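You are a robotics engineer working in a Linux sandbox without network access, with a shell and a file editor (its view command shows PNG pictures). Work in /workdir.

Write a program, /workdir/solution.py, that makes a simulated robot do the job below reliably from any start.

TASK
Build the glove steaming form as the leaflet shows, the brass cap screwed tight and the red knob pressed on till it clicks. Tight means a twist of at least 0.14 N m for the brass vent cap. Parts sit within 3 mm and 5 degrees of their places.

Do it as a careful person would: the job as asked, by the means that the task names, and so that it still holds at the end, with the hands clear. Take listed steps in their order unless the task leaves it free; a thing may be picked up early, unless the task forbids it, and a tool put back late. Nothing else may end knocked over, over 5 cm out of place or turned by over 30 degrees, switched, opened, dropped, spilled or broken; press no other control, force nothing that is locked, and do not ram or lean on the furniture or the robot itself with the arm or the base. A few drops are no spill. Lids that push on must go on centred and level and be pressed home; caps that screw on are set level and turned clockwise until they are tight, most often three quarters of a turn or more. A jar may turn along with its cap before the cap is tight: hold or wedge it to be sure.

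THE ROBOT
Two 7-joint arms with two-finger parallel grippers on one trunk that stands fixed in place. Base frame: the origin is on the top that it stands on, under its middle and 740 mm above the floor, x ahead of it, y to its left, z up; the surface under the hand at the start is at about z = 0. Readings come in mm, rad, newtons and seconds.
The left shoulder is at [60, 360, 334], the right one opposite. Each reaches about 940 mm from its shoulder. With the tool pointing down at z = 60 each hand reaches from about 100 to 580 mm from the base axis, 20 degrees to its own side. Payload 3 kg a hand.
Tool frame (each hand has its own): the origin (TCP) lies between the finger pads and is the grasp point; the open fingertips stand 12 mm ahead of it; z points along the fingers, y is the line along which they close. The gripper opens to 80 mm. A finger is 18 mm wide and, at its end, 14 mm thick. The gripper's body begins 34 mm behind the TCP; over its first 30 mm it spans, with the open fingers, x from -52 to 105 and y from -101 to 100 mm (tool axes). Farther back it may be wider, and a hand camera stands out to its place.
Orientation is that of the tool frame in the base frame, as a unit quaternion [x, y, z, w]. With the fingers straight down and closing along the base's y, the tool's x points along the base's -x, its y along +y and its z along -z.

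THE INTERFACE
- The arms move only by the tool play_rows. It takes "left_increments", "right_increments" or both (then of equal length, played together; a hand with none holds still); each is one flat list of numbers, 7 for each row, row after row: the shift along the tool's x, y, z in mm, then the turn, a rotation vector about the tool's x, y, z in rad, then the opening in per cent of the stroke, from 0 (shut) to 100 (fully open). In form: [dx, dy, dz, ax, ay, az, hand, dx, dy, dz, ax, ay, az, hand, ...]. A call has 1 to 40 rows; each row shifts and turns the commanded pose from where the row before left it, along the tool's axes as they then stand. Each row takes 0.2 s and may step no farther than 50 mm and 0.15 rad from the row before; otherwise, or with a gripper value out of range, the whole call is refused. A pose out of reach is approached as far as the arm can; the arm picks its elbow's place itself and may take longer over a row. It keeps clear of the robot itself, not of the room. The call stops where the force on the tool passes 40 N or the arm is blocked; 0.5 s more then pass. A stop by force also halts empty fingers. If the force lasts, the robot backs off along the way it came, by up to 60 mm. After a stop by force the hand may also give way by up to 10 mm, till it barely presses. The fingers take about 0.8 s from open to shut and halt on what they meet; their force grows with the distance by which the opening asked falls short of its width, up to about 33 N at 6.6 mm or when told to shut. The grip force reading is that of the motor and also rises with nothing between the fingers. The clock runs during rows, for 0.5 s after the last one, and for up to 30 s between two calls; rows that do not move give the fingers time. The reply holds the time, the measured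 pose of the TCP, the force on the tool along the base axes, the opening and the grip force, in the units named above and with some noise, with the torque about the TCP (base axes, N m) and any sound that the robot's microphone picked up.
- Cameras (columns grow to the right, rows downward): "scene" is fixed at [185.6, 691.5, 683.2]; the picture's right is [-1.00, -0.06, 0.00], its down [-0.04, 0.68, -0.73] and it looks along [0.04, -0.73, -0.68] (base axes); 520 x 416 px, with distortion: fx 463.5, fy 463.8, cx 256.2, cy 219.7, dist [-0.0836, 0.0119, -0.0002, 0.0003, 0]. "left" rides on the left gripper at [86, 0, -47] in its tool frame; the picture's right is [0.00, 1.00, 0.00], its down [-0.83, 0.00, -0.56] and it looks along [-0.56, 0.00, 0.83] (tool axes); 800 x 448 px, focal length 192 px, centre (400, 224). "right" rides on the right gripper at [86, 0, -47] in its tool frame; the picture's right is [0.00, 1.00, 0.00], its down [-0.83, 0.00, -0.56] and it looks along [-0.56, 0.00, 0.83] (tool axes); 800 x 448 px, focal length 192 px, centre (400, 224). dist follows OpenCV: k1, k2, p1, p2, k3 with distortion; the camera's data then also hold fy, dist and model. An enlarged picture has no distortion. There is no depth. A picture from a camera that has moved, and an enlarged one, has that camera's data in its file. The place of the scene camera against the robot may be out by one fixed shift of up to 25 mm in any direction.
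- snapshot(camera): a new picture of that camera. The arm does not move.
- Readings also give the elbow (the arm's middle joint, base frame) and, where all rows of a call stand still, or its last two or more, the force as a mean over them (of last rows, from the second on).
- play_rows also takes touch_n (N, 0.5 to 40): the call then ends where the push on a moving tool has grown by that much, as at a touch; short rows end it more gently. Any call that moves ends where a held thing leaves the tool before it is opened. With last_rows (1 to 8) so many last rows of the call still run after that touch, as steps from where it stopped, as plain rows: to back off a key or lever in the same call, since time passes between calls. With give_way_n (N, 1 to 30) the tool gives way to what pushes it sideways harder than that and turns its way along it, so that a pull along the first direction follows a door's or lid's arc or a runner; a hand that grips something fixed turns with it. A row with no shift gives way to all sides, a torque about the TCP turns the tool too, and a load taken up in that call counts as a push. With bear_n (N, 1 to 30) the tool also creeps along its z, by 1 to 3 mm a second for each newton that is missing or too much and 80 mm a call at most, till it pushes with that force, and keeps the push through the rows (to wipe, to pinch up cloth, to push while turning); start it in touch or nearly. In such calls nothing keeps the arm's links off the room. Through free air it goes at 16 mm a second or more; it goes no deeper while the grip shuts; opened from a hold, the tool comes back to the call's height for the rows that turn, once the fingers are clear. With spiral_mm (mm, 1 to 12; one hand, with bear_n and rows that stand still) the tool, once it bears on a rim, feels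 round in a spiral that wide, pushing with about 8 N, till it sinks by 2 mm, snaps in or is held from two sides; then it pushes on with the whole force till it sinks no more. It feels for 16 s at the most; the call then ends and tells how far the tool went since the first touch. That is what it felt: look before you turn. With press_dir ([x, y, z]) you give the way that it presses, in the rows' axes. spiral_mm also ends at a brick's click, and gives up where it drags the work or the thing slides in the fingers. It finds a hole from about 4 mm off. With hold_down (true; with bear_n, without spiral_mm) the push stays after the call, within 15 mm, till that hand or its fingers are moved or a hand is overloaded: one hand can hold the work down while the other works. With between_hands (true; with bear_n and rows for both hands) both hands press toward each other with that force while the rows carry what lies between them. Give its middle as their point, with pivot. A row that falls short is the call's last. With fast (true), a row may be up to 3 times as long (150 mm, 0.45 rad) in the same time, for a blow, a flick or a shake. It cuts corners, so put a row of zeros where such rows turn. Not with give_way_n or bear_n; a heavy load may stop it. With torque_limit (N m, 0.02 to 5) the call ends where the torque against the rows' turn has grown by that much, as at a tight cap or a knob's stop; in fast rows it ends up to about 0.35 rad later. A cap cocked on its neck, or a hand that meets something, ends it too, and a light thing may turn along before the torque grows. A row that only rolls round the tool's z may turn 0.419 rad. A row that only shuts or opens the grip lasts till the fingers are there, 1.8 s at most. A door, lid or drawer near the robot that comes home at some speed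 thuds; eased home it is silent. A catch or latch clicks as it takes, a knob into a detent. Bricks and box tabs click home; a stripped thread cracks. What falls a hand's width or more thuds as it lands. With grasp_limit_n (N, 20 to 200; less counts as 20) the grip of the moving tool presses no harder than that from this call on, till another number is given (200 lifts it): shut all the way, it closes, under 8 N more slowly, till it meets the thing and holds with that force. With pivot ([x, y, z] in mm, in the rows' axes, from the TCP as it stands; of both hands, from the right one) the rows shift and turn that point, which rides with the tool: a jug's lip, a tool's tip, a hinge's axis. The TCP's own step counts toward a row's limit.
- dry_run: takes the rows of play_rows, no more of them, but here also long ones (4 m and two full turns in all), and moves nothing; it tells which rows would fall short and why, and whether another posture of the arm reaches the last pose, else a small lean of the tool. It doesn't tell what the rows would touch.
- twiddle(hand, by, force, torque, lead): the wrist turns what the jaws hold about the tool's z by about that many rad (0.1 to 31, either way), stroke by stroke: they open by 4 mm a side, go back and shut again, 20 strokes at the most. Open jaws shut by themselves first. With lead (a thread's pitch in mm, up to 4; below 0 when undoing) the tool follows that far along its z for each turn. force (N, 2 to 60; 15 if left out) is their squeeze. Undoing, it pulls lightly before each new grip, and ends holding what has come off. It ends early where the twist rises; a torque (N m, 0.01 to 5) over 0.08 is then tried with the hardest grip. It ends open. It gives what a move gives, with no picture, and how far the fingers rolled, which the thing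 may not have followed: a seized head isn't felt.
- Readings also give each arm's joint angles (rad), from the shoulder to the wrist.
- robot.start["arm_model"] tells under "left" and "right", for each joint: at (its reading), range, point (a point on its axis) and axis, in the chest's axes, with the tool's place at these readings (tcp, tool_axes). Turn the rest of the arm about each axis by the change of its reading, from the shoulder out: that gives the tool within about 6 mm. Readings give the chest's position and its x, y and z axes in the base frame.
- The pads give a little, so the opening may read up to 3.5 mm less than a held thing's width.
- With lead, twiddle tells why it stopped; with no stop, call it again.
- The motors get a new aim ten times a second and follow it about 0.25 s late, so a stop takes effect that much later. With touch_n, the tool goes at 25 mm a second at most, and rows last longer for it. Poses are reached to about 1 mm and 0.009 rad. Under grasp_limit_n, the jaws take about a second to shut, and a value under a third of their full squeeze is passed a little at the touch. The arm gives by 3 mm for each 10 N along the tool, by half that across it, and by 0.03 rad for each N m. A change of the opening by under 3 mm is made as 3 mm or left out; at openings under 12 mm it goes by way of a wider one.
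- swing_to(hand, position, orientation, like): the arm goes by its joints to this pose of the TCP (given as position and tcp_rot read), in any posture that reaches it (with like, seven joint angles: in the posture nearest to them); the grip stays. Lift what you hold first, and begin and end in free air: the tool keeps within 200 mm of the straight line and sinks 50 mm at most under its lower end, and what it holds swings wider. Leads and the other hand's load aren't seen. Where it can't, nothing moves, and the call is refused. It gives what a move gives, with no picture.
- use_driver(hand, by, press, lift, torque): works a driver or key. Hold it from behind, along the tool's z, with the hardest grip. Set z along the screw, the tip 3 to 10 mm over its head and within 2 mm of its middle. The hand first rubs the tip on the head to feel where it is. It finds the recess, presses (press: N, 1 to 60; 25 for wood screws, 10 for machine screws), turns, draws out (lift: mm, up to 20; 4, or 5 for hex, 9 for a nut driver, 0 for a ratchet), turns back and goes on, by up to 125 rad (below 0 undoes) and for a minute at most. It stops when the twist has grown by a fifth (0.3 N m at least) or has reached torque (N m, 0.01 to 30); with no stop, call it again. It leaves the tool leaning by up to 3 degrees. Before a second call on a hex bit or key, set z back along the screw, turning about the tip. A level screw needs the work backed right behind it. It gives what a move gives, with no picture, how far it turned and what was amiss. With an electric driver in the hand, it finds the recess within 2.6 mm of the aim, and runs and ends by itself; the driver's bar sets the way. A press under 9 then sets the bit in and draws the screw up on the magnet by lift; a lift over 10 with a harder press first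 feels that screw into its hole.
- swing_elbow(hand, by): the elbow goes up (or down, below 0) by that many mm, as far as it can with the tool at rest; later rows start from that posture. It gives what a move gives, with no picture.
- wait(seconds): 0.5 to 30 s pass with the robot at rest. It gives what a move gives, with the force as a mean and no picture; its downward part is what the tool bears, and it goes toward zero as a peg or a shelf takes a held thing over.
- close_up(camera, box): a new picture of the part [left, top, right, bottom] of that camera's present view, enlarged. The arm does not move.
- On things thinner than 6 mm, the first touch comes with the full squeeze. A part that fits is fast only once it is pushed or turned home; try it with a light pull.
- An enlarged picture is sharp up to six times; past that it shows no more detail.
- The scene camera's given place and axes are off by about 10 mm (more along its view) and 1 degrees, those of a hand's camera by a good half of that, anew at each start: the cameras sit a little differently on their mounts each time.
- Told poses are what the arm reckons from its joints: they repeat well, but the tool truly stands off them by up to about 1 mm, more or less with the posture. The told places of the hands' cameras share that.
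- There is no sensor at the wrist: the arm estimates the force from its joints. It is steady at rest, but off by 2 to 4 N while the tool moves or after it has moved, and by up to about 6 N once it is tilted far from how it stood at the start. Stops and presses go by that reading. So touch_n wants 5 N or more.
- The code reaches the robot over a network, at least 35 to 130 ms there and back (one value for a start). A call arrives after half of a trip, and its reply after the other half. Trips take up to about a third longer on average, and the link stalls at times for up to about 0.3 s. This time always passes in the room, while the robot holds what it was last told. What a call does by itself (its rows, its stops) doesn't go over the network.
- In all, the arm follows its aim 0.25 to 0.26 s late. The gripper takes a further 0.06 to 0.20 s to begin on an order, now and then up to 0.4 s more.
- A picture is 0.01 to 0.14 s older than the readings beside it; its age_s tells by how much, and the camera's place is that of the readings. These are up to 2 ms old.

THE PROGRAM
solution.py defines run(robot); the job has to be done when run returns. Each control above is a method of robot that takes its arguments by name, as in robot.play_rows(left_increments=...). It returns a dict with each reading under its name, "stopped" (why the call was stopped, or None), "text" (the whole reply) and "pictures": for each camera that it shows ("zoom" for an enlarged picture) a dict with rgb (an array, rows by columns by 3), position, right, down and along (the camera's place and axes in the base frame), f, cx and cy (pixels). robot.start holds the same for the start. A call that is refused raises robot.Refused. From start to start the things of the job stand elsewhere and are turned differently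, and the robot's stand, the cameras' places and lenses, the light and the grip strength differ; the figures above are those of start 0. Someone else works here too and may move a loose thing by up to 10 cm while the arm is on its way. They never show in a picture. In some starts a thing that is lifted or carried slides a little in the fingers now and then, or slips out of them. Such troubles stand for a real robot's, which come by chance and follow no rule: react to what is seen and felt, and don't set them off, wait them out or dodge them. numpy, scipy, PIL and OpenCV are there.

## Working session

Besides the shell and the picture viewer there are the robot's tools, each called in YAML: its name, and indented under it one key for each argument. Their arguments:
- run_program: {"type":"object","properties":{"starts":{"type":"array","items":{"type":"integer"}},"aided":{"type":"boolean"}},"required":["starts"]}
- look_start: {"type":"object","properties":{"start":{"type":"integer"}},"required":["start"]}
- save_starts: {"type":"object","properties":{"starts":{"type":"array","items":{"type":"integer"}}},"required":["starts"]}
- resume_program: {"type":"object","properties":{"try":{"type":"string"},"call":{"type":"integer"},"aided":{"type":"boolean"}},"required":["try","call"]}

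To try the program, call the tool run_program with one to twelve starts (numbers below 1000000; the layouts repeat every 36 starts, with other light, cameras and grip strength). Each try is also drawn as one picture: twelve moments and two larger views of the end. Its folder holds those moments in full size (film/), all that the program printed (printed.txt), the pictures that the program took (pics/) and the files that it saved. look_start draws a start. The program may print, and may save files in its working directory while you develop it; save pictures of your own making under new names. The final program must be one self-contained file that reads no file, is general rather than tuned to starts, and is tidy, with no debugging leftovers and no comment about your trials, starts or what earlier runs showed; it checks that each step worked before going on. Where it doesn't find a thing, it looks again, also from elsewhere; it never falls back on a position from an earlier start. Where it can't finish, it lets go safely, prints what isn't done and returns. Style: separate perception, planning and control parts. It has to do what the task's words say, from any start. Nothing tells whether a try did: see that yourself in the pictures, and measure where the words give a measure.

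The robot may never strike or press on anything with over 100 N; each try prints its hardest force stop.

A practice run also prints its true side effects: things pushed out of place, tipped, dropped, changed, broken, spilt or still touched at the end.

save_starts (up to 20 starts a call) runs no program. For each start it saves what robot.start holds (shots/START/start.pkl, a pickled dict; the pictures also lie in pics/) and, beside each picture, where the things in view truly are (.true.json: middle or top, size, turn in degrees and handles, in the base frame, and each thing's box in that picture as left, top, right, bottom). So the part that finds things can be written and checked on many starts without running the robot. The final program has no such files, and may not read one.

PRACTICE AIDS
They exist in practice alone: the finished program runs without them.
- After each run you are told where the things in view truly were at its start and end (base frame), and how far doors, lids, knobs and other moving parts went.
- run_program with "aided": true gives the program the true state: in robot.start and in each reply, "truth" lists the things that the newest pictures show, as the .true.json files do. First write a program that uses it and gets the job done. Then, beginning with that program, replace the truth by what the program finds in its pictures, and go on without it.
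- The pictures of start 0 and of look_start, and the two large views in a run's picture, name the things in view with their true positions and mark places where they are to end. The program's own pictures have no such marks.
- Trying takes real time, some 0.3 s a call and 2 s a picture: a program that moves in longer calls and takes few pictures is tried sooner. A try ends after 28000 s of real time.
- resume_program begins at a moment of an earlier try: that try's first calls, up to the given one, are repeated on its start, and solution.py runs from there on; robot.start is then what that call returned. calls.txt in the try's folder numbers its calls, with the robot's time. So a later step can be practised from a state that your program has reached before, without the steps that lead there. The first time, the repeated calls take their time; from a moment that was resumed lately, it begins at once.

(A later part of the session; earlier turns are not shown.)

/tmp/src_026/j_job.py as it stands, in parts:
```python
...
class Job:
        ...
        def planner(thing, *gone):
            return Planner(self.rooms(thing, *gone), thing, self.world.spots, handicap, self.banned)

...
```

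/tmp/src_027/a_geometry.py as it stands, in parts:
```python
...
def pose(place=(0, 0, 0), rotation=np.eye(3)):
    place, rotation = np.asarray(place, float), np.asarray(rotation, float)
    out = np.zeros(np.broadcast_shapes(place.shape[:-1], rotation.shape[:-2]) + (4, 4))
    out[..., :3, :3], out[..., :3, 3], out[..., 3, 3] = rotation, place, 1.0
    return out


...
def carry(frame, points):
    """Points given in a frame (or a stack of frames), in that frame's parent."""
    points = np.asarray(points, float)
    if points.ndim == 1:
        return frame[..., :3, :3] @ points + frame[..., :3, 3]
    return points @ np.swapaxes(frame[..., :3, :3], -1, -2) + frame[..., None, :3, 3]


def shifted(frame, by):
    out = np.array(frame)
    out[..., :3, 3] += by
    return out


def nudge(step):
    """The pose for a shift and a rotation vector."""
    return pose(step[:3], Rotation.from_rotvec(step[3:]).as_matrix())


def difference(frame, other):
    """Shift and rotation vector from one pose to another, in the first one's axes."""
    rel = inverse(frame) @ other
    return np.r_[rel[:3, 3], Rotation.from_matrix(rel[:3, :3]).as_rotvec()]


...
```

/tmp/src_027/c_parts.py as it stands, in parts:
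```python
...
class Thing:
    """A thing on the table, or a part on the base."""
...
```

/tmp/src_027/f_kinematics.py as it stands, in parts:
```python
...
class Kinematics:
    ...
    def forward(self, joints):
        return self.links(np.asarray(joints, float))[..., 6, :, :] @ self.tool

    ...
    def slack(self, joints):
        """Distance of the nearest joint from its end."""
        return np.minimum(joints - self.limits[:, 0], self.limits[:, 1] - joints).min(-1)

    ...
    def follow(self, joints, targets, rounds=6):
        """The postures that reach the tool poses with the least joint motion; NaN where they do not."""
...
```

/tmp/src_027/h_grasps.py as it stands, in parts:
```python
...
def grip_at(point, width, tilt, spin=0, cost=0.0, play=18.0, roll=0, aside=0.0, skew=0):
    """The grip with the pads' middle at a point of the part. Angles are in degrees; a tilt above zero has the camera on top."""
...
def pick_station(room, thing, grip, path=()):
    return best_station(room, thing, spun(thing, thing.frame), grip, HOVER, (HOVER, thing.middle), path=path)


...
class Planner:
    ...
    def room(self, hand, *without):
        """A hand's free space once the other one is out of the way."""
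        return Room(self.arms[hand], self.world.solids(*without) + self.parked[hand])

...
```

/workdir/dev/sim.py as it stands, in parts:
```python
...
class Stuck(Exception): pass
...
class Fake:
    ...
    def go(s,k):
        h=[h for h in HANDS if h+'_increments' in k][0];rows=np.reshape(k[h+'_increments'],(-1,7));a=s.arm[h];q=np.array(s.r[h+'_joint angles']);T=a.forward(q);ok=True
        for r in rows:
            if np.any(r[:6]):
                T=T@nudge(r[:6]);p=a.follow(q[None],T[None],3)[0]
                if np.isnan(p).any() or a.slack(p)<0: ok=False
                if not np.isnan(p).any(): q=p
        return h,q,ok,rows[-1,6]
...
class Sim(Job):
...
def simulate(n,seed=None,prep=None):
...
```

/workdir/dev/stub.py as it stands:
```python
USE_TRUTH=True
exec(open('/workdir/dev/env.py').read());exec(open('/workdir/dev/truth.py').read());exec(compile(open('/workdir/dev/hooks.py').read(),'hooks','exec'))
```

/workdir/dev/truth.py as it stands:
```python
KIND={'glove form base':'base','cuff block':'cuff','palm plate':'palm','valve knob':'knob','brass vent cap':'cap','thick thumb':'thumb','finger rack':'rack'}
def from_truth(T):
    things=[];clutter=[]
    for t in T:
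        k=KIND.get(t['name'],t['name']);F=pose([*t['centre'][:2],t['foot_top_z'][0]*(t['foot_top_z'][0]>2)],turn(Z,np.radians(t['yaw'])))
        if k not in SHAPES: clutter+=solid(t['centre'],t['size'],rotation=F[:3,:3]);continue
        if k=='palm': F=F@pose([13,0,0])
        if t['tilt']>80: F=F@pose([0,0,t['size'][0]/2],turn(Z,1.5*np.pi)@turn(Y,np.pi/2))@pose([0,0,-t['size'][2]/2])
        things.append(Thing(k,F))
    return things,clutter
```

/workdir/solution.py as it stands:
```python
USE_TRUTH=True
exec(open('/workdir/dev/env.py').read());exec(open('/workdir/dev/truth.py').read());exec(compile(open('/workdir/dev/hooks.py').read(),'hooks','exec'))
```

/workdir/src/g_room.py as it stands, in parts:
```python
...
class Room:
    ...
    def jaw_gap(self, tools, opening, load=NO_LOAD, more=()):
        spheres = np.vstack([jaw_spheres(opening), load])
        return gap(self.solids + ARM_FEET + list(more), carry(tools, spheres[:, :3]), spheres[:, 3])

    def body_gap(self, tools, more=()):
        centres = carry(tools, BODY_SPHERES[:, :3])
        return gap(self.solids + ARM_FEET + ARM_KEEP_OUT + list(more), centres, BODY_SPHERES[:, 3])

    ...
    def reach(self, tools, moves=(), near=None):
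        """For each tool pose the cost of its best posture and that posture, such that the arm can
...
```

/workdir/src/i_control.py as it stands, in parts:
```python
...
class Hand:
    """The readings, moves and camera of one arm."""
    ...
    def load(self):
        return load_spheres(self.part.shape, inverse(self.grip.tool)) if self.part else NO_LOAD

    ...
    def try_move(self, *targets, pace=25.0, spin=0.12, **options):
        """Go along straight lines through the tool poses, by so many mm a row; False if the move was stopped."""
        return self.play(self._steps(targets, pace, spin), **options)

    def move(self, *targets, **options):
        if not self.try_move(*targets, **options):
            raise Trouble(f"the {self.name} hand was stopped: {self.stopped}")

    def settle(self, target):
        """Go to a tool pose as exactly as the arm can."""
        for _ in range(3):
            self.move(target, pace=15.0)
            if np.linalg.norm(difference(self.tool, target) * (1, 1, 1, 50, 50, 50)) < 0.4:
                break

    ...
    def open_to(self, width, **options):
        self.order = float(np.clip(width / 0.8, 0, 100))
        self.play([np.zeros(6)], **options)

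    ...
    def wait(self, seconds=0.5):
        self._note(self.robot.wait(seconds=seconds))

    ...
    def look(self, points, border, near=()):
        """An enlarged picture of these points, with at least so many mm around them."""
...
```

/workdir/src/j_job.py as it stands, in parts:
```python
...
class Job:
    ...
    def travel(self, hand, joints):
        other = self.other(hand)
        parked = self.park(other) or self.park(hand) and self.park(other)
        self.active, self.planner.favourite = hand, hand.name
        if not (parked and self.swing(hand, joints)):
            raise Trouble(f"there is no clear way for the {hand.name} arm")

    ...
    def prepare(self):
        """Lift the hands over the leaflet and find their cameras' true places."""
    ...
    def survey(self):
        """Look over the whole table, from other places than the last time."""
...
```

```bash
cd /workdir; export OMP_NUM_THREADS=1 OPENBLAS_NUM_THREADS=1; cat > /tmp/d1.py <<'EOF'
__name__='x';exec(open('/workdir/dev/sim.py').read())
_go=Fake.go
def dry(s,**k):
    h,q,ok,w=s.go(k)
    if not ok:
        rows=np.reshape(k[h+'_increments'],(-1,7));a=s.arm[h];q=np.array(s.r[h+'_joint angles']);T=a.forward(q)
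        print(q,file=sys.stderr)
        for r in rows:
            T=T@nudge(r[:6]);p=a.follow(q[None],T[None],3)[0];p9=a.follow(q[None],T[None],12)[0];print('  ',p,p9,a.slack(p),file=sys.stderr)
            if not np.isnan(p).any(): q=p
        raise Stuck('x')
    return dict(text='every row is in reach')
Fake.dry_run=dry
simulate(int(sys.argv[1]))
EOF
python /tmp/d1.py 6 2>&1 | cut -c1-200 | head -10 & python /tmp/d1.py 15 2>&1 | cut -c1-200 | head -10; wait
```

```text
[ 0.26 -0.51  0.92  2.88  0.65  0.7  -2.12]
   [ 0.23 -0.44  0.96  2.89  0.65  0.62 -2.12] [ 0.23 -0.44  0.96  2.89  0.65  0.62 -2.12] 0.14664235382615942
   [ 0.18 -0.36  1.02  2.9   0.63  0.53 -2.1 ] [ 0.18 -0.36  1.02  2.9   0.63  0.53 -2.1 ] 0.13987301757059178
   [ 0.11 -0.26  1.08  2.9   0.58  0.43 -2.07] [ 0.11 -0.26  1.08  2.9   0.58  0.43 -2.07] 0.13438785013523447
   [-0.02 -0.16  1.18  2.91  0.47  0.32 -1.99] [-0.02 -0.16  1.18  2.91  0.47  0.32 -1.99] 0.1275182386428857
   [nan nan nan nan nan nan nan] [-0.33  0.02  1.34  2.92 -0.09  0.22 -1.61] nan
   [nan nan nan nan nan nan nan] [ 0.09  0.14  0.79  2.88 -0.57  0.19 -1.26] nan
6 FAIL cuff: x 7s  
[-0.14 -0.14  1.34  2.59 -0.35  1.24 -0.47]
   [nan nan nan nan nan nan nan] [-0.25  0.14  1.43  2.57 -0.58  1.31 -0.25] nan
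   [nan nan nan nan nan nan nan] [ 0.04  0.16  1.13  2.57 -0.61  1.27 -0.22] nan
   [nan nan nan nan nan nan nan] [-0.02  0.32  1.17  2.55 -0.74  1.32 -0.1 ] nan
   [nan nan nan nan nan nan nan] [-0.03  0.46  1.16  2.54 -0.85  1.36 -0.01] nan
   [nan nan nan nan nan nan nan] [-0.04  0.59  1.15  2.51 -0.94  1.42  0.07] nan
   [nan nan nan nan nan nan nan] [ 0.02  0.63  1.08  2.5  -0.98  1.4   0.1 ] nan
15 FAIL cuff: x 135s lon>r75:5 rac>r45:13 capl50*:9 knor53:7 
```

```bash
cd /workdir; sed -i 's/p=a.follow(q\[None\],T\[None\],3)\[0\]/p=a.follow(q[None],T[None],3)[0]\n                if np.isnan(p).any(): p=a.follow(q[None],T[None],14)[0]/' dev/sim.py; cp dev/stub.py solution.py
```

```text
(no output)
```

run_program:
  starts: [38,41,58,59,61,62,63,64,65,68,69,70]
  aided: true

```text
start 38: the program ran to its end; ended at 620 s after 402 calls; force stops 0; side effects: none; picture: runs/033_start38/film.png
truly, at the start (base frame, mm): glove form base middle [346.0, 234.0, 49.0], turned 85.0 degrees; cuff block middle [341.0, -9.0, 23.0], turned -116.0 degrees; palm plate middle [135.0, 65.0, 41.0], turned 7.0 degrees; medium finger middle [360.0, -340.0, 46.0], turned -89.0 degrees; long finger middle [356.0, -160.0, 53.0], turned -89.0 degrees; medium finger middle [358.0, -250.0, 46.0], turned -89.0 degrees; short finger middle [411.0, -90.0, 31.0], turned 45.0 degrees; thick thumb middle [258.0, -157.0, 11.0], turned 45.0 degrees; valve knob middle [262.0, -256.0, 9.0], turned 103.0 degrees; brass vent cap middle [502.0, -70.0, 8.0], turned 139.0 degrees; banded glove pair middle [590.0, -329.0, 30.0], turned -86.0 degrees; banded glove pair middle [591.0, -330.0, 10.0], turned -84.0 degrees; leaflet middle [576.0, 361.0, 133.0], turned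 -96.0 degrees; banded glove pair middle [582.0, -485.0, 30.0], turned -91.0 degrees; finger rack middle [358.0, -250.0, 11.0], turned -89.0 degrees; banded glove pair middle [577.0, -478.0, 10.0], turned -97.0 degrees
truly, at the end (base frame, mm): glove form base middle [346.0, 234.0, 49.0], turned 85.0 degrees; cuff block middle [297.0, 239.0, 47.0], turned 85.0 degrees; palm plate middle [295.0, 227.0, 110.0], turned 84.0 degrees; medium finger middle [294.0, 210.0, 175.0], turned -155.0 degrees; long finger middle [296.0, 229.0, 182.0], turned 145.0 degrees; medium finger middle [298.0, 249.0, 175.0], turned 174.0 degrees; short finger middle [300.0, 269.0, 166.0], turned 8.0 degrees; thick thumb middle [291.0, 186.0, 128.0], turned 173.0 degrees; valve knob middle [380.0, 163.0, 41.0], turned 67.0 degrees; brass vent cap middle [392.0, 299.0, 38.0], turned -117.0 degrees
The form is built.

start 41: the program ran to its end; ended at 768 s after 457 calls; force stops 0; side effects: none; picture: runs/033_start41/film.png
truly, at the start (base frame, mm): glove form base middle [331.0, 200.0, 49.0], turned -46.0 degrees; cuff block middle [269.0, 369.0, 23.0], turned -29.0 degrees; palm plate middle [163.0, 105.0, 41.0], turned -81.0 degrees; medium finger middle [342.0, -201.0, 46.0], turned -87.0 degrees; long finger middle [333.0, -21.0, 53.0], turned -87.0 degrees; medium finger middle [337.0, -111.0, 46.0], turned -87.0 degrees; short finger middle [415.0, -250.0, 31.0], turned 79.0 degrees; thick thumb middle [405.0, -156.0, 11.0], turned 169.0 degrees; valve knob middle [181.0, -271.0, 9.0], turned -81.0 degrees; brass vent cap middle [232.0, 16.0, 8.0], turned -101.0 degrees; leaflet middle [572.0, 293.0, 133.0], turned -92.0 degrees; banded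 glove pair middle [590.0, -229.0, 30.0], turned -86.0 degrees; banded glove pair middle [582.0, -386.0, 30.0], turned -91.0 degrees; banded glove pair middle [591.0, -231.0, 10.0], turned -84.0 degrees; banded glove pair middle [577.0, -379.0, 10.0], turned -97.0 degrees; finger rack middle [337.0, -111.0, 11.0], turned -87.0 degrees
truly, at the end (base frame, mm): glove form base middle [331.0, 200.0, 49.0], turned -46.0 degrees; cuff block middle [367.0, 235.0, 47.0], turned -46.0 degrees; palm plate middle [358.0, 244.0, 110.0], turned -46.0 degrees; medium finger middle [374.0, 227.0, 175.0], turned -92.0 degrees; long finger middle [360.0, 242.0, 182.0], turned -32.0 degrees; medium finger middle [346.0, 256.0, 175.0], turned 121.0 degrees; short finger middle [388.0, 213.0, 166.0], turned 64.0 degrees; thick thumb middle [330.0, 274.0, 128.0], turned 29.0 degrees; valve knob middle [255.0, 221.0, 41.0], turned 144.0 degrees; brass vent cap middle [350.0, 123.0, 38.0], turned -162.0 degrees
The form is built.

start 58: the program ran to its end; ended at 811 s after 527 calls; force stops 0; side effects: none; picture: runs/033_start58/film.png
truly, at the start (base frame, mm): glove form base middle [351.0, 303.0, 49.0], turned 103.0 degrees; cuff block middle [53.0, 212.0, 23.0], turned -49.0 degrees; palm plate middle [153.0, 195.0, 41.0], turned 78.0 degrees; medium finger middle [211.0, -335.0, 46.0], turned -101.0 degrees; long finger middle [247.0, -158.0, 53.0], turned -101.0 degrees; medium finger middle [229.0, -246.0, 46.0], turned -101.0 degrees; short finger middle [438.0, -266.0, 31.0], turned -58.0 degrees; thick thumb middle [469.0, -57.0, 11.0], turned 121.0 degrees; valve knob middle [314.0, -57.0, 9.0], turned -110.0 degrees; brass vent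 cap middle [163.0, 18.0, 8.0], turned -172.0 degrees; leaflet middle [577.0, 356.0, 133.0], turned -85.0 degrees; banded glove pair middle [590.0, -279.0, 30.0], turned -86.0 degrees; banded glove pair middle [591.0, -280.0, 10.0], turned -84.0 degrees
truly, at the end (base frame, mm): glove form base middle [351.0, 303.0, 49.0], turned 103.0 degrees; cuff block middle [302.0, 292.0, 47.0], turned 103.0 degrees; palm plate middle [305.0, 280.0, 110.0], turned 103.0 degrees; medium finger middle [309.0, 263.0, 175.0], turned -151.0 degrees; long finger middle [304.0, 282.0, 182.0], turned -122.0 degrees; medium finger middle [300.0, 302.0, 175.0], turned -167.0 degrees; short finger middle [295.0, 321.0, 166.0], turned -90.0 degrees; thick thumb middle [314.0, 240.0, 128.0], turned -151.0 degrees; valve knob middle [405.0, 245.0, 41.0], turned -112.0 degrees; brass vent cap middle [375.0, 378.0, 38.0], turned -85.0 degrees
the cap did not come between the fingers. / The form is built.

start 59: the program ran to its end; ended at 917 s after 558 calls; force stops 0; side effects: none; picture: runs/033_start59/film.png
truly, at the start (base frame, mm): glove form base middle [409.0, -42.0, 49.0], turned -178.0 degrees; cuff block middle [301.0, 233.0, 23.0], turned 127.0 degrees; palm plate middle [378.0, 171.0, 41.0], turned 80.0 degrees; medium finger middle [350.0, -360.0, 46.0], turned -90.0 degrees; long finger middle [350.0, -180.0, 53.0], turned -90.0 degrees; medium finger middle [350.0, -270.0, 46.0], turned -90.0 degrees; short finger middle [419.0, -167.0, 31.0], turned 17.0 degrees; thick thumb middle [420.0, -369.0, 11.0], turned 120.0 degrees; valve knob middle [169.0, -263.0, 9.0], turned -110.0 degrees; brass vent cap middle [229.0, 22.0, 8.0],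 turned 25.0 degrees; leaflet middle [574.0, 307.0, 133.0], turned -96.0 degrees; banded glove pair middle [590.0, -329.0, 30.0], turned -86.0 degrees; banded glove pair middle [591.0, -331.0, 10.0], turned -84.0 degrees; finger rack middle [350.0, -270.0, 11.0], turned -90.0 degrees; banded glove pair middle [582.0, -486.0, 30.0], turned -91.0 degrees; banded glove pair middle [577.0, -479.0, 10.0], turned -97.0 degrees
truly, at the end (base frame, mm): glove form base middle [409.0, -42.0, 49.0], turned -178.0 degrees; cuff block middle [410.0, -91.0, 47.0], turned -178.0 degrees; palm plate middle [423.0, -91.0, 110.0], turned -178.0 degrees; medium finger middle [441.0, -91.0, 175.0], turned -68.0 degrees; long finger middle [420.0, -91.0, 182.0], turned -43.0 degrees; medium finger middle [400.0, -93.0, 175.0], turned -57.0 degrees; short finger middle [380.0, -92.0, 166.0], turned 109.0 degrees; thick thumb middle [464.0, -90.0, 128.0], turned -76.0 degrees; valve knob middle [475.0, 1.0, 41.0], turned 42.0 degrees; brass vent cap middle [339.0, -5.0, 38.0], turned 13.0 degrees
the left hand was stopped: stopped in row 5 (left hand): the / The form is built.

start 61: the program ran to its end; ended at 669 s after 451 calls; force stops 0; side effects: none; picture: runs/033_start61/film.png
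truly, at the start (base frame, mm): glove form base middle [390.0, 59.0, 49.0], turned -177.0 degrees; cuff block middle [172.0, 232.0, 23.0], turned -100.0 degrees; palm plate middle [317.0, 263.0, 41.0], turned -31.0 degrees; medium finger middle [294.0, -247.0, 46.0], turned -88.0 degrees; long finger middle [288.0, -67.0, 53.0], turned -88.0 degrees; medium finger middle [291.0, -157.0, 46.0], turned -88.0 degrees; short finger middle [246.0, 37.0, 31.0], turned -137.0 degrees; thick thumb middle [190.0, -206.0, 11.0], turned 82.0 degrees; valve knob middle [270.0, 178.0, 9.0], turned 104.0 degrees; brass vent cap middle [390.0, -336.0, 8.0], turned 4.0 degrees; leaflet middle [531.0, 401.0, 133.0], turned -80.0 degrees; banded glove pair middle [590.0, -229.0, 30.0], turned -86.0 degrees; banded glove pair middle [591.0, -231.0, 10.0], turned -84.0 degrees; banded glove pair middle [582.0, -386.0, 30.0], turned -91.0 degrees; banded glove pair middle [577.0, -379.0, 10.0], turned -97.0 degrees; finger rack middle [291.0, -157.0, 11.0], turned -88.0 degrees
truly, at the end (base frame, mm): glove form base middle [390.0, 59.0, 49.0], turned -177.0 degrees; cuff block middle [393.0, 9.0, 47.0], turned -177.0 degrees; palm plate middle [405.0, 10.0, 110.0], turned -177.0 degrees; medium finger middle [422.0, 11.0, 175.0], turned -174.0 degrees; long finger middle [402.0, 9.0, 182.0], turned 50.0 degrees; medium finger middle [382.0, 8.0, 175.0], turned -40.0 degrees; short finger middle [362.0, 7.0, 166.0], turned -75.0 degrees; thick thumb middle [446.0, 12.0, 128.0], turned -57.0 degrees; valve knob middle [456.0, 102.0, 41.0], turned 45.0 degrees; brass vent cap middle [320.0, 95.0, 38.0], turned 40.0 degrees
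the left arm was stopped: stopped (left hand): the held thin / The form is built.

start 62: the program ran to its end; ended at 804 s after 497 calls; force stops 0; side effects: none; picture: runs/033_start62/film.png
truly, at the start (base frame, mm): glove form base middle [187.0, 9.0, 49.0], turned 91.0 degrees; cuff block middle [370.0, 179.0, 23.0], turned -97.0 degrees; palm plate middle [208.0, 202.0, 41.0], turned -50.0 degrees; medium finger middle [309.0, -285.0, 46.0], turned -104.0 degrees; long finger middle [352.0, -111.0, 53.0], turned -104.0 degrees; medium finger middle [330.0, -198.0, 46.0], turned -104.0 degrees; short finger middle [96.0, -127.0, 31.0], turned 129.0 degrees; thick thumb middle [178.0, -274.0, 11.0], turned -121.0 degrees; valve knob middle [411.0, -42.0, 9.0], turned -23.0 degrees; brass vent cap middle [374.0, 31.0, 8.0], turned -111.0 degrees; leaflet middle [516.0, 258.0, 133.0], turned -89.0 degrees; banded glove pair middle [590.0, -329.0, 30.0], turned -86.0 degrees; finger rack middle [330.0, -198.0, 11.0], turned -104.0 degrees; banded glove pair middle [591.0, -331.0, 10.0], turned -84.0 degrees; banded glove pair middle [582.0, -486.0, 30.0], turned -91.0 degrees
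truly, at the end (base frame, mm): glove form base middle [187.0, 9.0, 49.0], turned 91.0 degrees; cuff block middle [137.0, 8.0, 47.0], turned 91.0 degrees; palm plate middle [138.0, -4.0, 110.0], turned 91.0 degrees; medium finger middle [138.0, -21.0, 175.0], turned -179.0 degrees; long finger middle [138.0, -2.0, 182.0], turned -117.0 degrees; medium finger middle [138.0, 18.0, 175.0], turned 33.0 degrees; short finger middle [137.0, 39.0, 166.0], turned -154.0 degrees; thick thumb middle [138.0, -45.0, 128.0], turned -162.0 degrees; valve knob middle [228.0, -59.0, 41.0], turned -82.0 degrees; brass vent cap middle [226.0, 77.0, 38.0], turned -86.0 degrees
the cap is not where it was. / The form is built.

start 63: the program ran to its end; ended at 603 s after 405 calls; force stops 0; side effects: none; picture: runs/033_start63/film.png
truly, at the start (base frame, mm): glove form base middle [337.0, 168.0, 49.0], turned 51.0 degrees; cuff block middle [328.0, 360.0, 23.0], turned -55.0 degrees; palm plate middle [414.0, 371.0, 41.0], turned 96.0 degrees; long finger middle [305.0, -24.0, 53.0], turned -102.0 degrees; medium finger middle [287.0, -112.0, 46.0], turned -102.0 degrees; short finger middle [351.0, -350.0, 31.0], turned -81.0 degrees; thick thumb middle [112.0, -121.0, 11.0], turned 164.0 degrees; valve knob middle [399.0, -314.0, 9.0], turned -143.0 degrees; brass vent cap middle [140.0, 142.0, 8.0], turned -5.0 degrees; leaflet middle [577.0, 440.0, 133.0], turned -88.0 degrees; banded glove pair middle [590.0, -229.0, 30.0], turned -86.0 degrees; banded glove pair middle [591.0, -231.0, 10.0], turned -84.0 degrees; banded glove pair middle [582.0, -386.0, 30.0], turned -91.0 degrees; banded glove pair middle [577.0, -379.0, 10.0], turned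 -97.0 degrees
truly, at the end (base frame, mm): glove form base middle [337.0, 168.0, 49.0], turned 51.0 degrees; cuff block middle [299.0, 199.0, 47.0], turned 51.0 degrees; palm plate middle [290.0, 190.0, 110.0], turned 50.0 degrees; medium finger middle [305.0, 207.0, 175.0], turned -41.0 degrees; long finger middle [292.0, 191.0, 182.0], turned -99.0 degrees; medium finger middle [279.0, 176.0, 175.0], turned -132.0 degrees; short finger middle [318.0, 223.0, 166.0], turned 148.0 degrees; thick thumb middle [264.0, 157.0, 128.0], turned 156.0 degrees; valve knob middle [326.0, 90.0, 41.0], turned 88.0 degrees; brass vent cap middle [411.0, 195.0, 38.0], turned -29.0 degrees
The form is built.

start 64: the program ran to its end; ended at 708 s after 484 calls; force stops 0; side effects: none; picture: runs/033_start64/film.png
truly, at the start (base frame, mm): glove form base middle [175.0, -16.0, 49.0], turned 13.0 degrees; cuff block middle [180.0, 181.0, 23.0], turned 88.0 degrees; palm plate middle [442.0, 23.0, 41.0], turned -152.0 degrees; medium finger middle [350.0, -360.0, 46.0], turned -90.0 degrees; long finger middle [350.0, -180.0, 53.0], turned -90.0 degrees; medium finger middle [350.0, -270.0, 46.0], turned -90.0 degrees; short finger middle [286.0, -324.0, 31.0], turned 60.0 degrees; thick thumb middle [264.0, -240.0, 11.0], turned -12.0 degrees; valve knob middle [199.0, -174.0, 9.0], turned 17.0 degrees; brass vent cap middle [341.0, -81.0, 8.0], turned -162.0 degrees; banded glove pair middle [582.0, -485.0, 30.0], turned -91.0 degrees; banded glove pair middle [577.0, -478.0, 10.0], turned -97.0 degrees; finger rack middle [350.0, -270.0, 11.0], turned -90.0 degrees; banded glove pair middle [590.0, -329.0, 30.0], turned -86.0 degrees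; banded glove pair middle [591.0, -330.0, 10.0], turned -84.0 degrees; leaflet middle [444.0, 348.0, 133.0], turned -89.0 degrees
truly, at the end (base frame, mm): glove form base middle [175.0, -16.0, 49.0], turned 13.0 degrees; cuff block middle [164.0, 33.0, 47.0], turned 13.0 degrees; palm plate middle [152.0, 30.0, 110.0], turned 13.0 degrees; medium finger middle [134.0, 26.0, 175.0], turned 135.0 degrees; long finger middle [154.0, 31.0, 182.0], turned -32.0 degrees; medium finger middle [173.0, 35.0, 175.0], turned 119.0 degrees; short finger middle [193.0, 39.0, 166.0], turned -111.0 degrees; thick thumb middle [111.0, 21.0, 128.0], turned 102.0 degrees; valve knob middle [117.0, -70.0, 41.0], turned 0.0 degrees; brass vent cap middle [250.0, -40.0, 38.0], turned -179.0 degrees
the thumb is not where it was. / The form is built.

start 65: the program ran to its end; ended at 604 s after 416 calls; force stops 0; side effects: none; picture: runs/033_start65/film.png
truly, at the start (base frame, mm): glove form base middle [224.0, -44.0, 49.0], turned 109.0 degrees; cuff block middle [376.0, 34.0, 23.0], turned -67.0 degrees; palm plate middle [373.0, 128.0, 41.0], turned 21.0 degrees; medium finger middle [394.0, -448.0, 46.0], turned -88.0 degrees; long finger middle [389.0, -268.0, 53.0], turned -88.0 degrees; medium finger middle [391.0, -358.0, 46.0], turned -88.0 degrees; short finger middle [331.0, -221.0, 31.0], turned 7.0 degrees; thick thumb middle [397.0, -119.0, 11.0], turned 96.0 degrees; valve knob middle [266.0, -281.0, 9.0], turned 88.0 degrees; brass vent cap middle [167.0, -276.0, 8.0], turned -77.0 degrees; leaflet middle [589.0, 229.0, 133.0], turned -97.0 degrees; banded glove pair middle [582.0, -535.0, 30.0], turned -91.0 degrees; banded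 glove pair middle [590.0, -379.0, 30.0], turned -86.0 degrees; finger rack middle [391.0, -358.0, 11.0], turned -88.0 degrees; banded glove pair middle [577.0, -528.0, 10.0], turned -97.0 degrees; banded glove pair middle [591.0, -380.0, 10.0], turned -84.0 degrees
truly, at the end (base frame, mm): glove form base middle [224.0, -44.0, 49.0], turned 109.0 degrees; cuff block middle [176.0, -60.0, 47.0], turned 109.0 degrees; palm plate middle [180.0, -72.0, 110.0], turned 109.0 degrees; medium finger middle [186.0, -89.0, 175.0], turned 140.0 degrees; long finger middle [180.0, -69.0, 182.0], turned -86.0 degrees; medium finger middle [173.0, -50.0, 175.0], turned -101.0 degrees; short finger middle [167.0, -31.0, 166.0], turned -96.0 degrees; thick thumb middle [193.0, -111.0, 128.0], turned -146.0 degrees; valve knob middle [283.0, -95.0, 41.0], turned 109.0 degrees; brass vent cap middle [239.0, 33.0, 38.0], turned -147.0 degrees
the cuff is not where it was. / The form is built.

start 68: the program ran to its end; ended at 611 s after 408 calls; force stops 0; side effects: none; picture: runs/033_start68/film.png
truly, at the start (base frame, mm): glove form base middle [364.0, 68.0, 49.0], turned 178.0 degrees; cuff block middle [299.0, 223.0, 23.0], turned 105.0 degrees; palm plate middle [192.0, 118.0, 41.0], turned 9.0 degrees; medium finger middle [347.0, -312.0, 46.0], turned -84.0 degrees; long finger middle [327.0, -133.0, 53.0], turned -84.0 degrees; medium finger middle [337.0, -222.0, 46.0], turned -84.0 degrees; short finger middle [311.0, -44.0, 31.0], turned 49.0 degrees; thick thumb middle [58.0, -107.0, 11.0], turned 71.0 degrees; valve knob middle [210.0, 39.0, 9.0], turned 107.0 degrees; brass vent cap middle [424.0, -227.0, 8.0], turned 133.0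 degrees; banded glove pair middle [590.0, -229.0, 30.0], turned -86.0 degrees; banded glove pair middle [591.0, -230.0, 10.0], turned -84.0 degrees; banded glove pair middle [582.0, -385.0, 30.0], turned -91.0 degrees; leaflet middle [563.0, 439.0, 133.0], turned -84.0 degrees; banded glove pair middle [577.0, -378.0, 10.0], turned -97.0 degrees; finger rack middle [337.0, -222.0, 11.0], turned -84.0 degrees
truly, at the end (base frame, mm): glove form base middle [364.0, 68.0, 49.0], turned 178.0 degrees; cuff block middle [362.0, 18.0, 47.0], turned 178.0 degrees; palm plate middle [375.0, 17.0, 110.0], turned 178.0 degrees; medium finger middle [393.0, 16.0, 175.0], turned -76.0 degrees; long finger middle [372.0, 17.0, 182.0], turned -19.0 degrees; medium finger middle [352.0, 17.0, 175.0], turned -20.0 degrees; short finger middle [333.0, 19.0, 166.0], turned 46.0 degrees; thick thumb middle [417.0, 15.0, 128.0], turned -107.0 degrees; valve knob middle [433.0, 105.0, 41.0], turned 60.0 degrees; brass vent cap middle [297.0, 110.0, 38.0], turned 116.0 degrees
The form is built.

start 69: the program ran to its end; ended at 705 s after 446 calls; force stops 0; side effects: none; picture: runs/033_start69/film.png
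truly, at the start (base frame, mm): glove form base middle [244.0, 110.0, 49.0], turned -166.0 degrees; cuff block middle [182.0, 275.0, 23.0], turned -172.0 degrees; palm plate middle [306.0, 377.0, 41.0], turned -23.0 degrees; medium finger middle [324.0, -275.0, 46.0], turned -94.0 degrees; long finger middle [336.0, -95.0, 53.0], turned -94.0 degrees; medium finger middle [330.0, -185.0, 46.0], turned -94.0 degrees; short finger middle [515.0, 21.0, 31.0], turned -141.0 degrees; thick thumb middle [431.0, 5.0, 11.0], turned 26.0 degrees; valve knob middle [172.0, -166.0, 9.0], turned 6.0 degrees; brass vent cap middle [141.0, -265.0, 8.0], turned 39.0 degrees; leaflet middle [534.0, 354.0, 133.0], turned -71.0 degrees; banded glove pair middle [590.0, -229.0, 30.0], turned -86.0 degrees; banded glove pair middle [591.0, -230.0, 10.0], turned -84.0 degrees; finger rack middle [330.0, -185.0, 11.0], turned -94.0 degrees; banded glove pair middle [582.0, -385.0, 30.0], turned -91.0 degrees; banded glove pair middle [577.0, -378.0, 10.0], turned -97.0 degrees
truly, at the end (base frame, mm): glove form base middle [244.0, 110.0, 49.0], turned -166.0 degrees; cuff block middle [256.0, 61.0, 47.0], turned -166.0 degrees; palm plate middle [268.0, 64.0, 110.0], turned -166.0 degrees; medium finger middle [285.0, 68.0, 175.0], turned -60.0 degrees; long finger middle [266.0, 64.0, 182.0], turned -121.0 degrees; medium finger middle [246.0, 59.0, 175.0], turned -76.0 degrees; short finger middle [227.0, 54.0, 166.0], turned -113.0 degrees; thick thumb middle [309.0, 75.0, 128.0], turned -56.0 degrees; valve knob middle [300.0, 165.0, 41.0], turned -40.0 degrees; brass vent cap middle [168.0, 132.0, 38.0], turned -66.0 degrees
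The form is built.

start 70: the program ran to its end; ended at 600 s after 393 calls; force stops 0; side effects: none; picture: runs/033_start70/film.png
truly, at the start (base frame, mm): glove form base middle [294.0, 33.0, 49.0], turned -45.0 degrees; cuff block middle [125.0, 85.0, 23.0], turned -110.0 degrees; palm plate middle [289.0, 347.0, 41.0], turned -54.0 degrees; medium finger middle [373.0, -349.0, 46.0], turned -108.0 degrees; long finger middle [430.0, -178.0, 53.0], turned -108.0 degrees; medium finger middle [401.0, -263.0, 46.0], turned -108.0 degrees; short finger middle [184.0, -254.0, 31.0], turned -156.0 degrees; thick thumb middle [271.0, -167.0, 11.0], turned -82.0 degrees; valve knob middle [100.0, -24.0, 9.0], turned -132.0 degrees; brass vent cap middle [256.0, -406.0, 8.0], turned 92.0 degrees; leaflet middle [586.0, 213.0, 133.0], turned -93.0 degrees; banded glove pair middle [590.0, -329.0, 30.0], turned -86.0 degrees; banded glove pair middle [591.0, -331.0, 10.0], turned -84.0 degrees; banded glove pair middle [582.0, -486.0, 30.0], turned -91.0 degrees; finger rack middle [401.0, -263.0, 11.0], turned -108.0 degrees; banded glove pair middle [577.0, -479.0, 10.0], turned -97.0 degrees
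truly, at the end (base frame, mm): glove form base middle [294.0, 33.0, 49.0], turned -45.0 degrees; cuff block middle [329.0, 68.0, 47.0], turned -45.0 degrees; palm plate middle [320.0, 77.0, 110.0], turned -45.0 degrees; medium finger middle [308.0, 89.0, 175.0], turned -180.0 degrees; long finger middle [322.0, 75.0, 182.0], turned -150.0 degrees; medium finger middle [336.0, 61.0, 175.0], turned -103.0 degrees; short finger middle [351.0, 47.0, 166.0], turned 146.0 degrees; thick thumb middle [291.0, 106.0, 128.0], turned 78.0 degrees; valve knob middle [217.0, 53.0, 41.0], turned -165.0 degrees; brass vent cap middle [313.0, -43.0, 38.0], turned 123.0 degrees
The form is built.
```

```bash
cd /workdir; for r in 58 59 61; do echo "## $r"; grep -B7 -A12 "Trying" runs/033_start$r/log.txt | grep -v "REF\|OFF" | cut -c1-150 | sed 's/cpu [0-9.]* //' | head -24; done; echo; grep -h "REF" runs/033_*/log.txt | sed 's/.*\] //' | cut -c1-140 | sort | uniq -c | sort -rn | head; grep -h "OFF" runs/033_*/log.txt | head
```

```text
## 58
    #21  -0.9 -2.4 0.0 0.0 -0.0 0.0 s0.90 n47
    #22  -1.0 -0.7 -0.0 -0.0 0.0 0.0 s0.73 n37
    #23  -0.6 1.7 0.0 -0.0 -0.0 -0.0 s0.94 n48
    #24  -0.9 1.3 0.0 -0.0 -0.0 0.0 s0.73 n16
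t=3..23 survey 
t=23..23 plan == cap  right tilt 15 cost 2.5 final True
    #25  0.8 0.3 -0.1 0.0 0.0 0.0 s0.70 n35
Trying again: the cap did not come between the fingers.
t=56..70 survey 
t=70..70 plan == cap  left tilt 45 cost 3.2 final True
    #26  1.1 -0.1 -0.0 0.0 0.0 0.0 s0.67 n32
t=70..94 grasp True w=27.2
    #27 held -0.5 1.0 0.2 -0.1 0.4 -0.1 s0.71 n27
    #28 held -0.2 -0.2 -0.0 0.1 0.4 0.1 s0.78 n31
    #29 form 0.4 -0.7 0.0 -0.0 -0.0 0.0 s0.93 n52
    #30 held -1.2 0.4 0.6 -0.1 0.8 -0.0 s0.79 n30
t=100..111 lower proud 3.0
tw-0.01     #31 form -0.1 -0.1 -0.0 0.0 0.0 0.1 s1.00 n59
    #32 seated 0.3 0.0 1.6 0.3 0.5 -0.0 s0.83 n40
t=113..114 see_seated cap 1.6
## 59
    #100 form 0.4 0.5 0.0 0.0 0.0 -0.0 s0.83 n143
    #101 seated 0.0 -0.3 0.0 0.2 -0.0 0.0 s0.89 n51
t=802..803 see_seated medium finger 0.0
t=803..803 plan == medium finger  left tilt 15 cost 1.3 final True
    #102  -0.2 0.2 -0.1 0.0 -0.0 0.0 s0.78 n46
t=803..819 grasp True w=16.8
    t=820 l [ 350. -360.  123.] F=[2.5, 1.2, -1.1] w=0.0 heard='' stopped in row 5 (left hand): the held thing left the tool; the commanded pose is no
Trying again: the left hand was stopped: stopped in row 5 (left hand): the held thing left the tool; the commanded pose is now the measured one.
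    #103  0.3 0.6 0.0 0.0 -0.0 2.3 s0.12 n57
    #104  -1.2 0.7 -0.0 0.0 -0.0 0.2 s0.15 n62
    #105  1.1 0.3 -0.0 -0.0 -0.0 0.9 s0.20 n81
    #106  1.2 -0.4 0.0 -0.0 0.0 0.5 s0.18 n44
    #107  0.1 2.2 -0.0 0.0 -0.0 2.2 s0.73 n358
    #108  -0.3 1.6 -0.0 0.0 -0.0 1.4 s0.64 n292
    #109  -0.5 1.8 -0.0 0.0 0.0 2.1 s0.80 n386
    #110  2.2 -0.5 -0.1 -0.0 0.0 2.1 s0.71 n232
t=822..839 survey 
t=839..839 plan == medium finger  right tilt 45 cost 1.7 final True
    #111  0.0 1.0 -0.0 -0.0 0.0 0.0 s0.86 n65
t=839..857 grasp True w=16.2
## 61
    #90 seated -0.2 0.0 0.1 -0.0 -0.1 0.0 s0.88 n50
t=532..534 see_seated medium finger 0.1
t=534..534 plan == medium finger  left tilt 0 cost 0.4 final True
    #91  0.3 1.0 -0.0 0.0 -0.0 0.0 s0.95 n54
t=534..548 grasp True w=16.8
    #92 held 0.0 0.5 -0.2 -0.1 -0.1 -0.0 s0.89 n50
    t=554 l [412. -56. 256.] F=[-0.3, -0.8, 0.9] w=0.0 heard='thud' stopped (left hand): the held thing left the tool; the commanded pose is now the m
Trying again: the left arm was stopped: stopped (left hand): the held thing left the tool; the commanded pose is now the measured one.
t=555..572 survey 
t=572..572 plan == medium finger lying right tilt 90 cost 7.8 final True
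    #93  0.6 0.1 0.0 0.0 -0.0 -0.1 s0.95 n42
t=572..593 grasp True w=15.6
    #94 held -0.0 0.2 0.1 -0.0 0.1 -0.3 s0.81 n43
    #95 held 0.0 0.0 0.7 -0.0 0.1 -0.1 s0.79 n42
    #96 form 0.3 -0.2 -0.0 0.0 -0.0 0.4 s0.90 n62
    #97 held -0.1 0.0 0.1 -0.0 -0.1 0.0 s0.90 n47
t=601..614 lower proud -0.3
    #98 form -0.0 0.2 -0.1 -0.0 0.0 -0.4 s0.91 n158
    #99 seated 0.2 0.4 -0.5 -0.1 -0.0 0.0 s0.85 n51
t=616..617 see_seated medium finger -0.5

     11 it found no way there; nothing moved
  OFF l [ 0.54 -0.    0.35  1.82  2.24 -0.46  2.  ] [ 0.24  0.    0.65  1.81  2.26 -0.47  1.98]
```

```bash
cd /workdir; cat dev/truth.py; python - <<'EOF'
import json,glob
f=sorted(glob.glob('/workdir/shots/25/pics/*.true.json'))
for g in f:
    T=json.load(open(g)); T=T if isinstance(T,list) else T.get('things',T)
    for t in T:
        if any(k in t['name'] for k in('palm','cuff','cap','knob')): print({k:v for k,v in t.items() if k!='box'})
    break
EOF
cat > solution.py <<'EOF'
exec(open('/workdir/dev/stub.py').read())
def _run(robot):
    job=Job(robot);job.prepare();job.survey();w=job.world
    palm=[t for t in w.loose if t.kind=='palm'][0];h=job.hands['left']
    for tilt,offs in ((0,(0,.6,-.6,1.2)),(45,(0,.6,-.6,1.2))):
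        best=None
        for spin in (90,270):
            g=grip_at((0,0,72),80,tilt,spin);g.opening=100;g.width=100
            st=pick_station(job.planner.room('left',palm),palm,g)
            if not best or st.cost<best[0].cost: best=st,g
        st,g=best;print('cost',st.cost)
        h.open_to(80);job.travel(h,st.joints)
        for off in offs:
            job.see(h,palm);tool=palm.frame@g.tool@pose(off*Y)
            h.settle(shifted(tool,28*Z));h.wait();F0=np.array(ST['F'])
            ok=h.try_move(tool,pace=1.0,touch_n=25);h.wait()
            print('RES',tilt,off,ok,'left',difference(tool,h.tool)[:3],'F',np.array(ST['F'])-F0,'w',h.width)
            h.move(shifted(tool,60*Z),pace=4.);h.wait();print('   after',np.array(ST['F'])-F0,h.width)
            p=h.look(carry(palm.frame,palm.shape.edges[:,:3]),16);cv2.imwrite(f'w{tilt}_{off}.png',p.rgb[...,::-1])
EOF
```

```text
KIND={'glove form base':'base','cuff block':'cuff','palm plate':'palm','valve knob':'knob','brass vent cap':'cap','thick thumb':'thumb','finger rack':'rack'}
def from_truth(T):
    things=[];clutter=[]
    for t in T:
        k=KIND.get(t['name'],t['name']);F=pose([*t['centre'][:2],t['foot_top_z'][0]*(t['foot_top_z'][0]>2)],turn(Z,np.radians(t['yaw'])))
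        if k not in SHAPES: clutter+=solid(t['centre'],t['size'],rotation=F[:3,:3]);continue
        if k=='palm': F=F@pose([13,0,0])
        if t['tilt']>80: F=F@pose([0,0,t['size'][0]/2],turn(Z,1.5*np.pi)@turn(Y,np.pi/2))@pose([0,0,-t['size'][2]/2])
        things.append(Thing(k,F))
    return things,clutter
{'name': 'cuff block', 'centre': [172.0, 232.0, 23.0], 'size': [68.0, 38.0, 45.0], 'yaw': -100.0, 'tilt': 0, 'foot_top_z': [0.0, 45.0]}
{'name': 'palm plate', 'centre': [317.0, 264.0, 41.0], 'size': [107.0, 24.0, 82.0], 'yaw': -31.0, 'tilt': 0, 'foot_top_z': [0.0, 82.0]}
{'name': 'valve knob', 'centre': [270.0, 178.0, 9.0], 'size': [32.0, 32.0, 18.0], 'yaw': 104.0, 'tilt': 0, 'foot_top_z': [0.0, 18.0]}
{'name': 'brass vent cap', 'centre': [390.0, -335.0, 8.0], 'size': [28.0, 28.0, 16.0], 'yaw': 4.0, 'tilt': 0, 'foot_top_z': [0.0, 16.0]}
```

run_program:
  starts: [61]
  aided: true

```text
start 61: the program ran to its end; ended at 45 s after 31 calls; force stops 0; side effects: none; picture: runs/034_start61/film.png
truly, at the start (base frame, mm): glove form base middle [390.0, 59.0, 49.0], turned -177.0 degrees; cuff block middle [172.0, 232.0, 23.0], turned -100.0 degrees; palm plate middle [317.0, 263.0, 41.0], turned -31.0 degrees; medium finger middle [294.0, -247.0, 46.0], turned -88.0 degrees; long finger middle [288.0, -67.0, 53.0], turned -88.0 degrees; medium finger middle [291.0, -157.0, 46.0], turned -88.0 degrees; short finger middle [246.0, 37.0, 31.0], turned -137.0 degrees; thick thumb middle [190.0, -206.0, 11.0], turned 82.0 degrees; valve knob middle [270.0, 178.0, 9.0], turned 104.0 degrees; brass vent cap middle [390.0, -336.0, 8.0], turned 4.0 degrees; leaflet middle [531.0, 401.0, 133.0], turned -80.0 degrees; banded glove pair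 middle [590.0, -229.0, 30.0], turned -86.0 degrees; banded glove pair middle [591.0, -231.0, 10.0], turned -84.0 degrees; banded glove pair middle [582.0, -386.0, 30.0], turned -91.0 degrees; banded glove pair middle [577.0, -379.0, 10.0], turned -97.0 degrees; finger rack middle [291.0, -157.0, 11.0], turned -88.0 degrees
truly, at the end (base frame, mm): glove form base middle [390.0, 59.0, 49.0], turned -177.0 degrees; cuff block middle [172.0, 232.0, 23.0], turned -100.0 degrees; palm plate middle [317.0, 263.0, 41.0], turned -31.0 degrees; medium finger middle [294.0, -247.0, 46.0], turned -88.0 degrees; long finger middle [288.0, -67.0, 53.0], turned -88.0 degrees; medium finger middle [291.0, -157.0, 46.0], turned -88.0 degrees; short finger middle [246.0, 37.0, 31.0], turned -137.0 degrees; thick thumb middle [190.0, -206.0, 11.0], turned 82.0 degrees; valve knob middle [270.0, 178.0, 9.0], turned 104.0 degrees; brass vent cap middle [390.0, -336.0, 8.0], turned 4.0 degrees
EXC
```

```bash
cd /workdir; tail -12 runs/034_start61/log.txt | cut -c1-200
```

```text
    #40  1.6 1.3 0.0 -0.0 0.0 -0.0 s0.28 n38
t=4..27 cpu 15.7 survey 
cost inf
Traceback (most recent call last):
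  File "hooks", line 93, in run
  File "solution.py", line 12, in _run
    h.open_to(80);job.travel(h,st.joints)
                  ~~~~~~~~~~^^^^^^^^^^^^^
  File "/workdir/src/j_job.py", line 52, in travel
    raise Trouble(f"there is no clear way for the {hand.name} arm")
<run_path>.Trouble: there is no clear way for the left arm
```

```bash
cd /workdir; export OMP_NUM_THREADS=1 OPENBLAS_NUM_THREADS=1; grep -v "^    #" runs/034_start61/log.txt | head -8 | cut -c1-200; cat > /tmp/d2.py <<'EOF'
__name__='x';exec(open('/workdir/dev/sim.py').read())
o=pickle.load(open('/workdir/runs/034_start61/world1.pkl','rb'))
job=Sim(Fake(25));w=job.world;w.loose=[Thing(*t) for t in o['loose']];w.base=Thing('base',o['base']);w.clutter=o['clutter'];w.spots=o['spots']
palm=[t for t in w.loose if t.kind=='palm'][0];print(palm.frame)
for h in HANDS:
  for tilt in (0,45,-45):
    for spin in (90,270):
        g=grip_at((0,0,72),80,tilt,spin);R=job.planner.room(h,palm);T=(palm.frame@g.tool)[None]
        print(h,tilt,spin,pick_station(R,palm,g).cost,R.jaw_gap(T,80),R.body_gap(T),R.reach(T)[0])
EOF
python /tmp/d2.py
```

```text
t=4..4 cpu 0.8 calibrate True [-2.45  4.31 -2.86  0.38 -0.06 -0.06]
t=4..4 cpu 0.7 calibrate True [ -0.23   6.28 -11.05  -0.01   0.62  -0.04]
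t=4..27 cpu 15.7 survey 
cost inf
Traceback (most recent call last):
  File "hooks", line 93, in run
  File "solution.py", line 12, in _run
    h.open_to(80);job.travel(h,st.joints)
[[  0.85   0.52   0.   326.45]
 [ -0.52   0.85  -0.   257.02]
 [ -0.     0.     1.     0.  ]
 [  0.     0.     0.     1.  ]]
left 0 90 inf [40.] [40.] [2.89]
left 0 270 inf [40.] [40.] [2.97]
left 45 90 1.6928203561482857 [40.] [40.] [1.29]
left 45 270 3.2354264029865734 [40.] [40.] [5.02]
left -45 90 inf [40.] [20.47] [3.6]
left -45 270 1.6201000844047346 [40.] [38.45] [1.29]
right 0 90 0.10237137787479361 [40.] [40.] [0.08]
right 0 270 0.15102408791073127 [40.] [40.] [0.06]
right 45 90 inf [40.] [40.] [inf]
right 45 270 0.46630671090892595 [40.] [40.] [0.47]
right -45 90 0.686217491731415 [40.] [20.47] [0.6]
right -45 270 inf [40.] [38.45] [inf]
```

```bash
cd /workdir; sed -i "s/'left'/'right'/g" solution.py
```

```text
(no output)
```

run_program:
  starts: [61]
  aided: true

```text
start 61: the program ran to its end; ended at 161 s after 114 calls; force stops 0; side effects: none; picture: runs/035_start61/film.png
truly, at the start (base frame, mm): glove form base middle [390.0, 59.0, 49.0], turned -177.0 degrees; cuff block middle [172.0, 232.0, 23.0], turned -100.0 degrees; palm plate middle [317.0, 263.0, 41.0], turned -31.0 degrees; medium finger middle [294.0, -247.0, 46.0], turned -88.0 degrees; long finger middle [288.0, -67.0, 53.0], turned -88.0 degrees; medium finger middle [291.0, -157.0, 46.0], turned -88.0 degrees; short finger middle [246.0, 37.0, 31.0], turned -137.0 degrees; thick thumb middle [190.0, -206.0, 11.0], turned 82.0 degrees; valve knob middle [270.0, 178.0, 9.0], turned 104.0 degrees; brass vent cap middle [390.0, -336.0, 8.0], turned 4.0 degrees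; leaflet middle [531.0, 401.0, 133.0], turned -80.0 degrees; banded glove pair middle [590.0, -229.0, 30.0], turned -86.0 degrees; banded glove pair middle [591.0, -231.0, 10.0], turned -84.0 degrees; banded glove pair middle [582.0, -386.0, 30.0], turned -91.0 degrees; banded glove pair middle [577.0, -379.0, 10.0], turned -97.0 degrees; finger rack middle [291.0, -157.0, 11.0], turned -88.0 degrees
truly, at the end (base frame, mm): glove form base middle [390.0, 59.0, 49.0], turned -177.0 degrees; cuff block middle [172.0, 232.0, 23.0], turned -100.0 degrees; palm plate middle [319.0, 265.0, 41.0], turned -31.0 degrees; medium finger middle [294.0, -247.0, 46.0], turned -88.0 degrees; long finger middle [288.0, -67.0, 53.0], turned -88.0 degrees; medium finger middle [291.0, -157.0, 46.0], turned -88.0 degrees; short finger middle [246.0, 37.0, 31.0], turned -137.0 degrees; thick thumb middle [190.0, -206.0, 11.0], turned 82.0 degrees; valve knob middle [270.0, 178.0, 9.0], turned 104.0 degrees; brass vent cap middle [390.0, -336.0, 8.0], turned 4.0 degrees; leaflet middle [531.0, 401.0, 133.0], turned -80.0 degrees; finger rack middle [291.0, -157.0, 11.0], turned -88.0 degrees
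```

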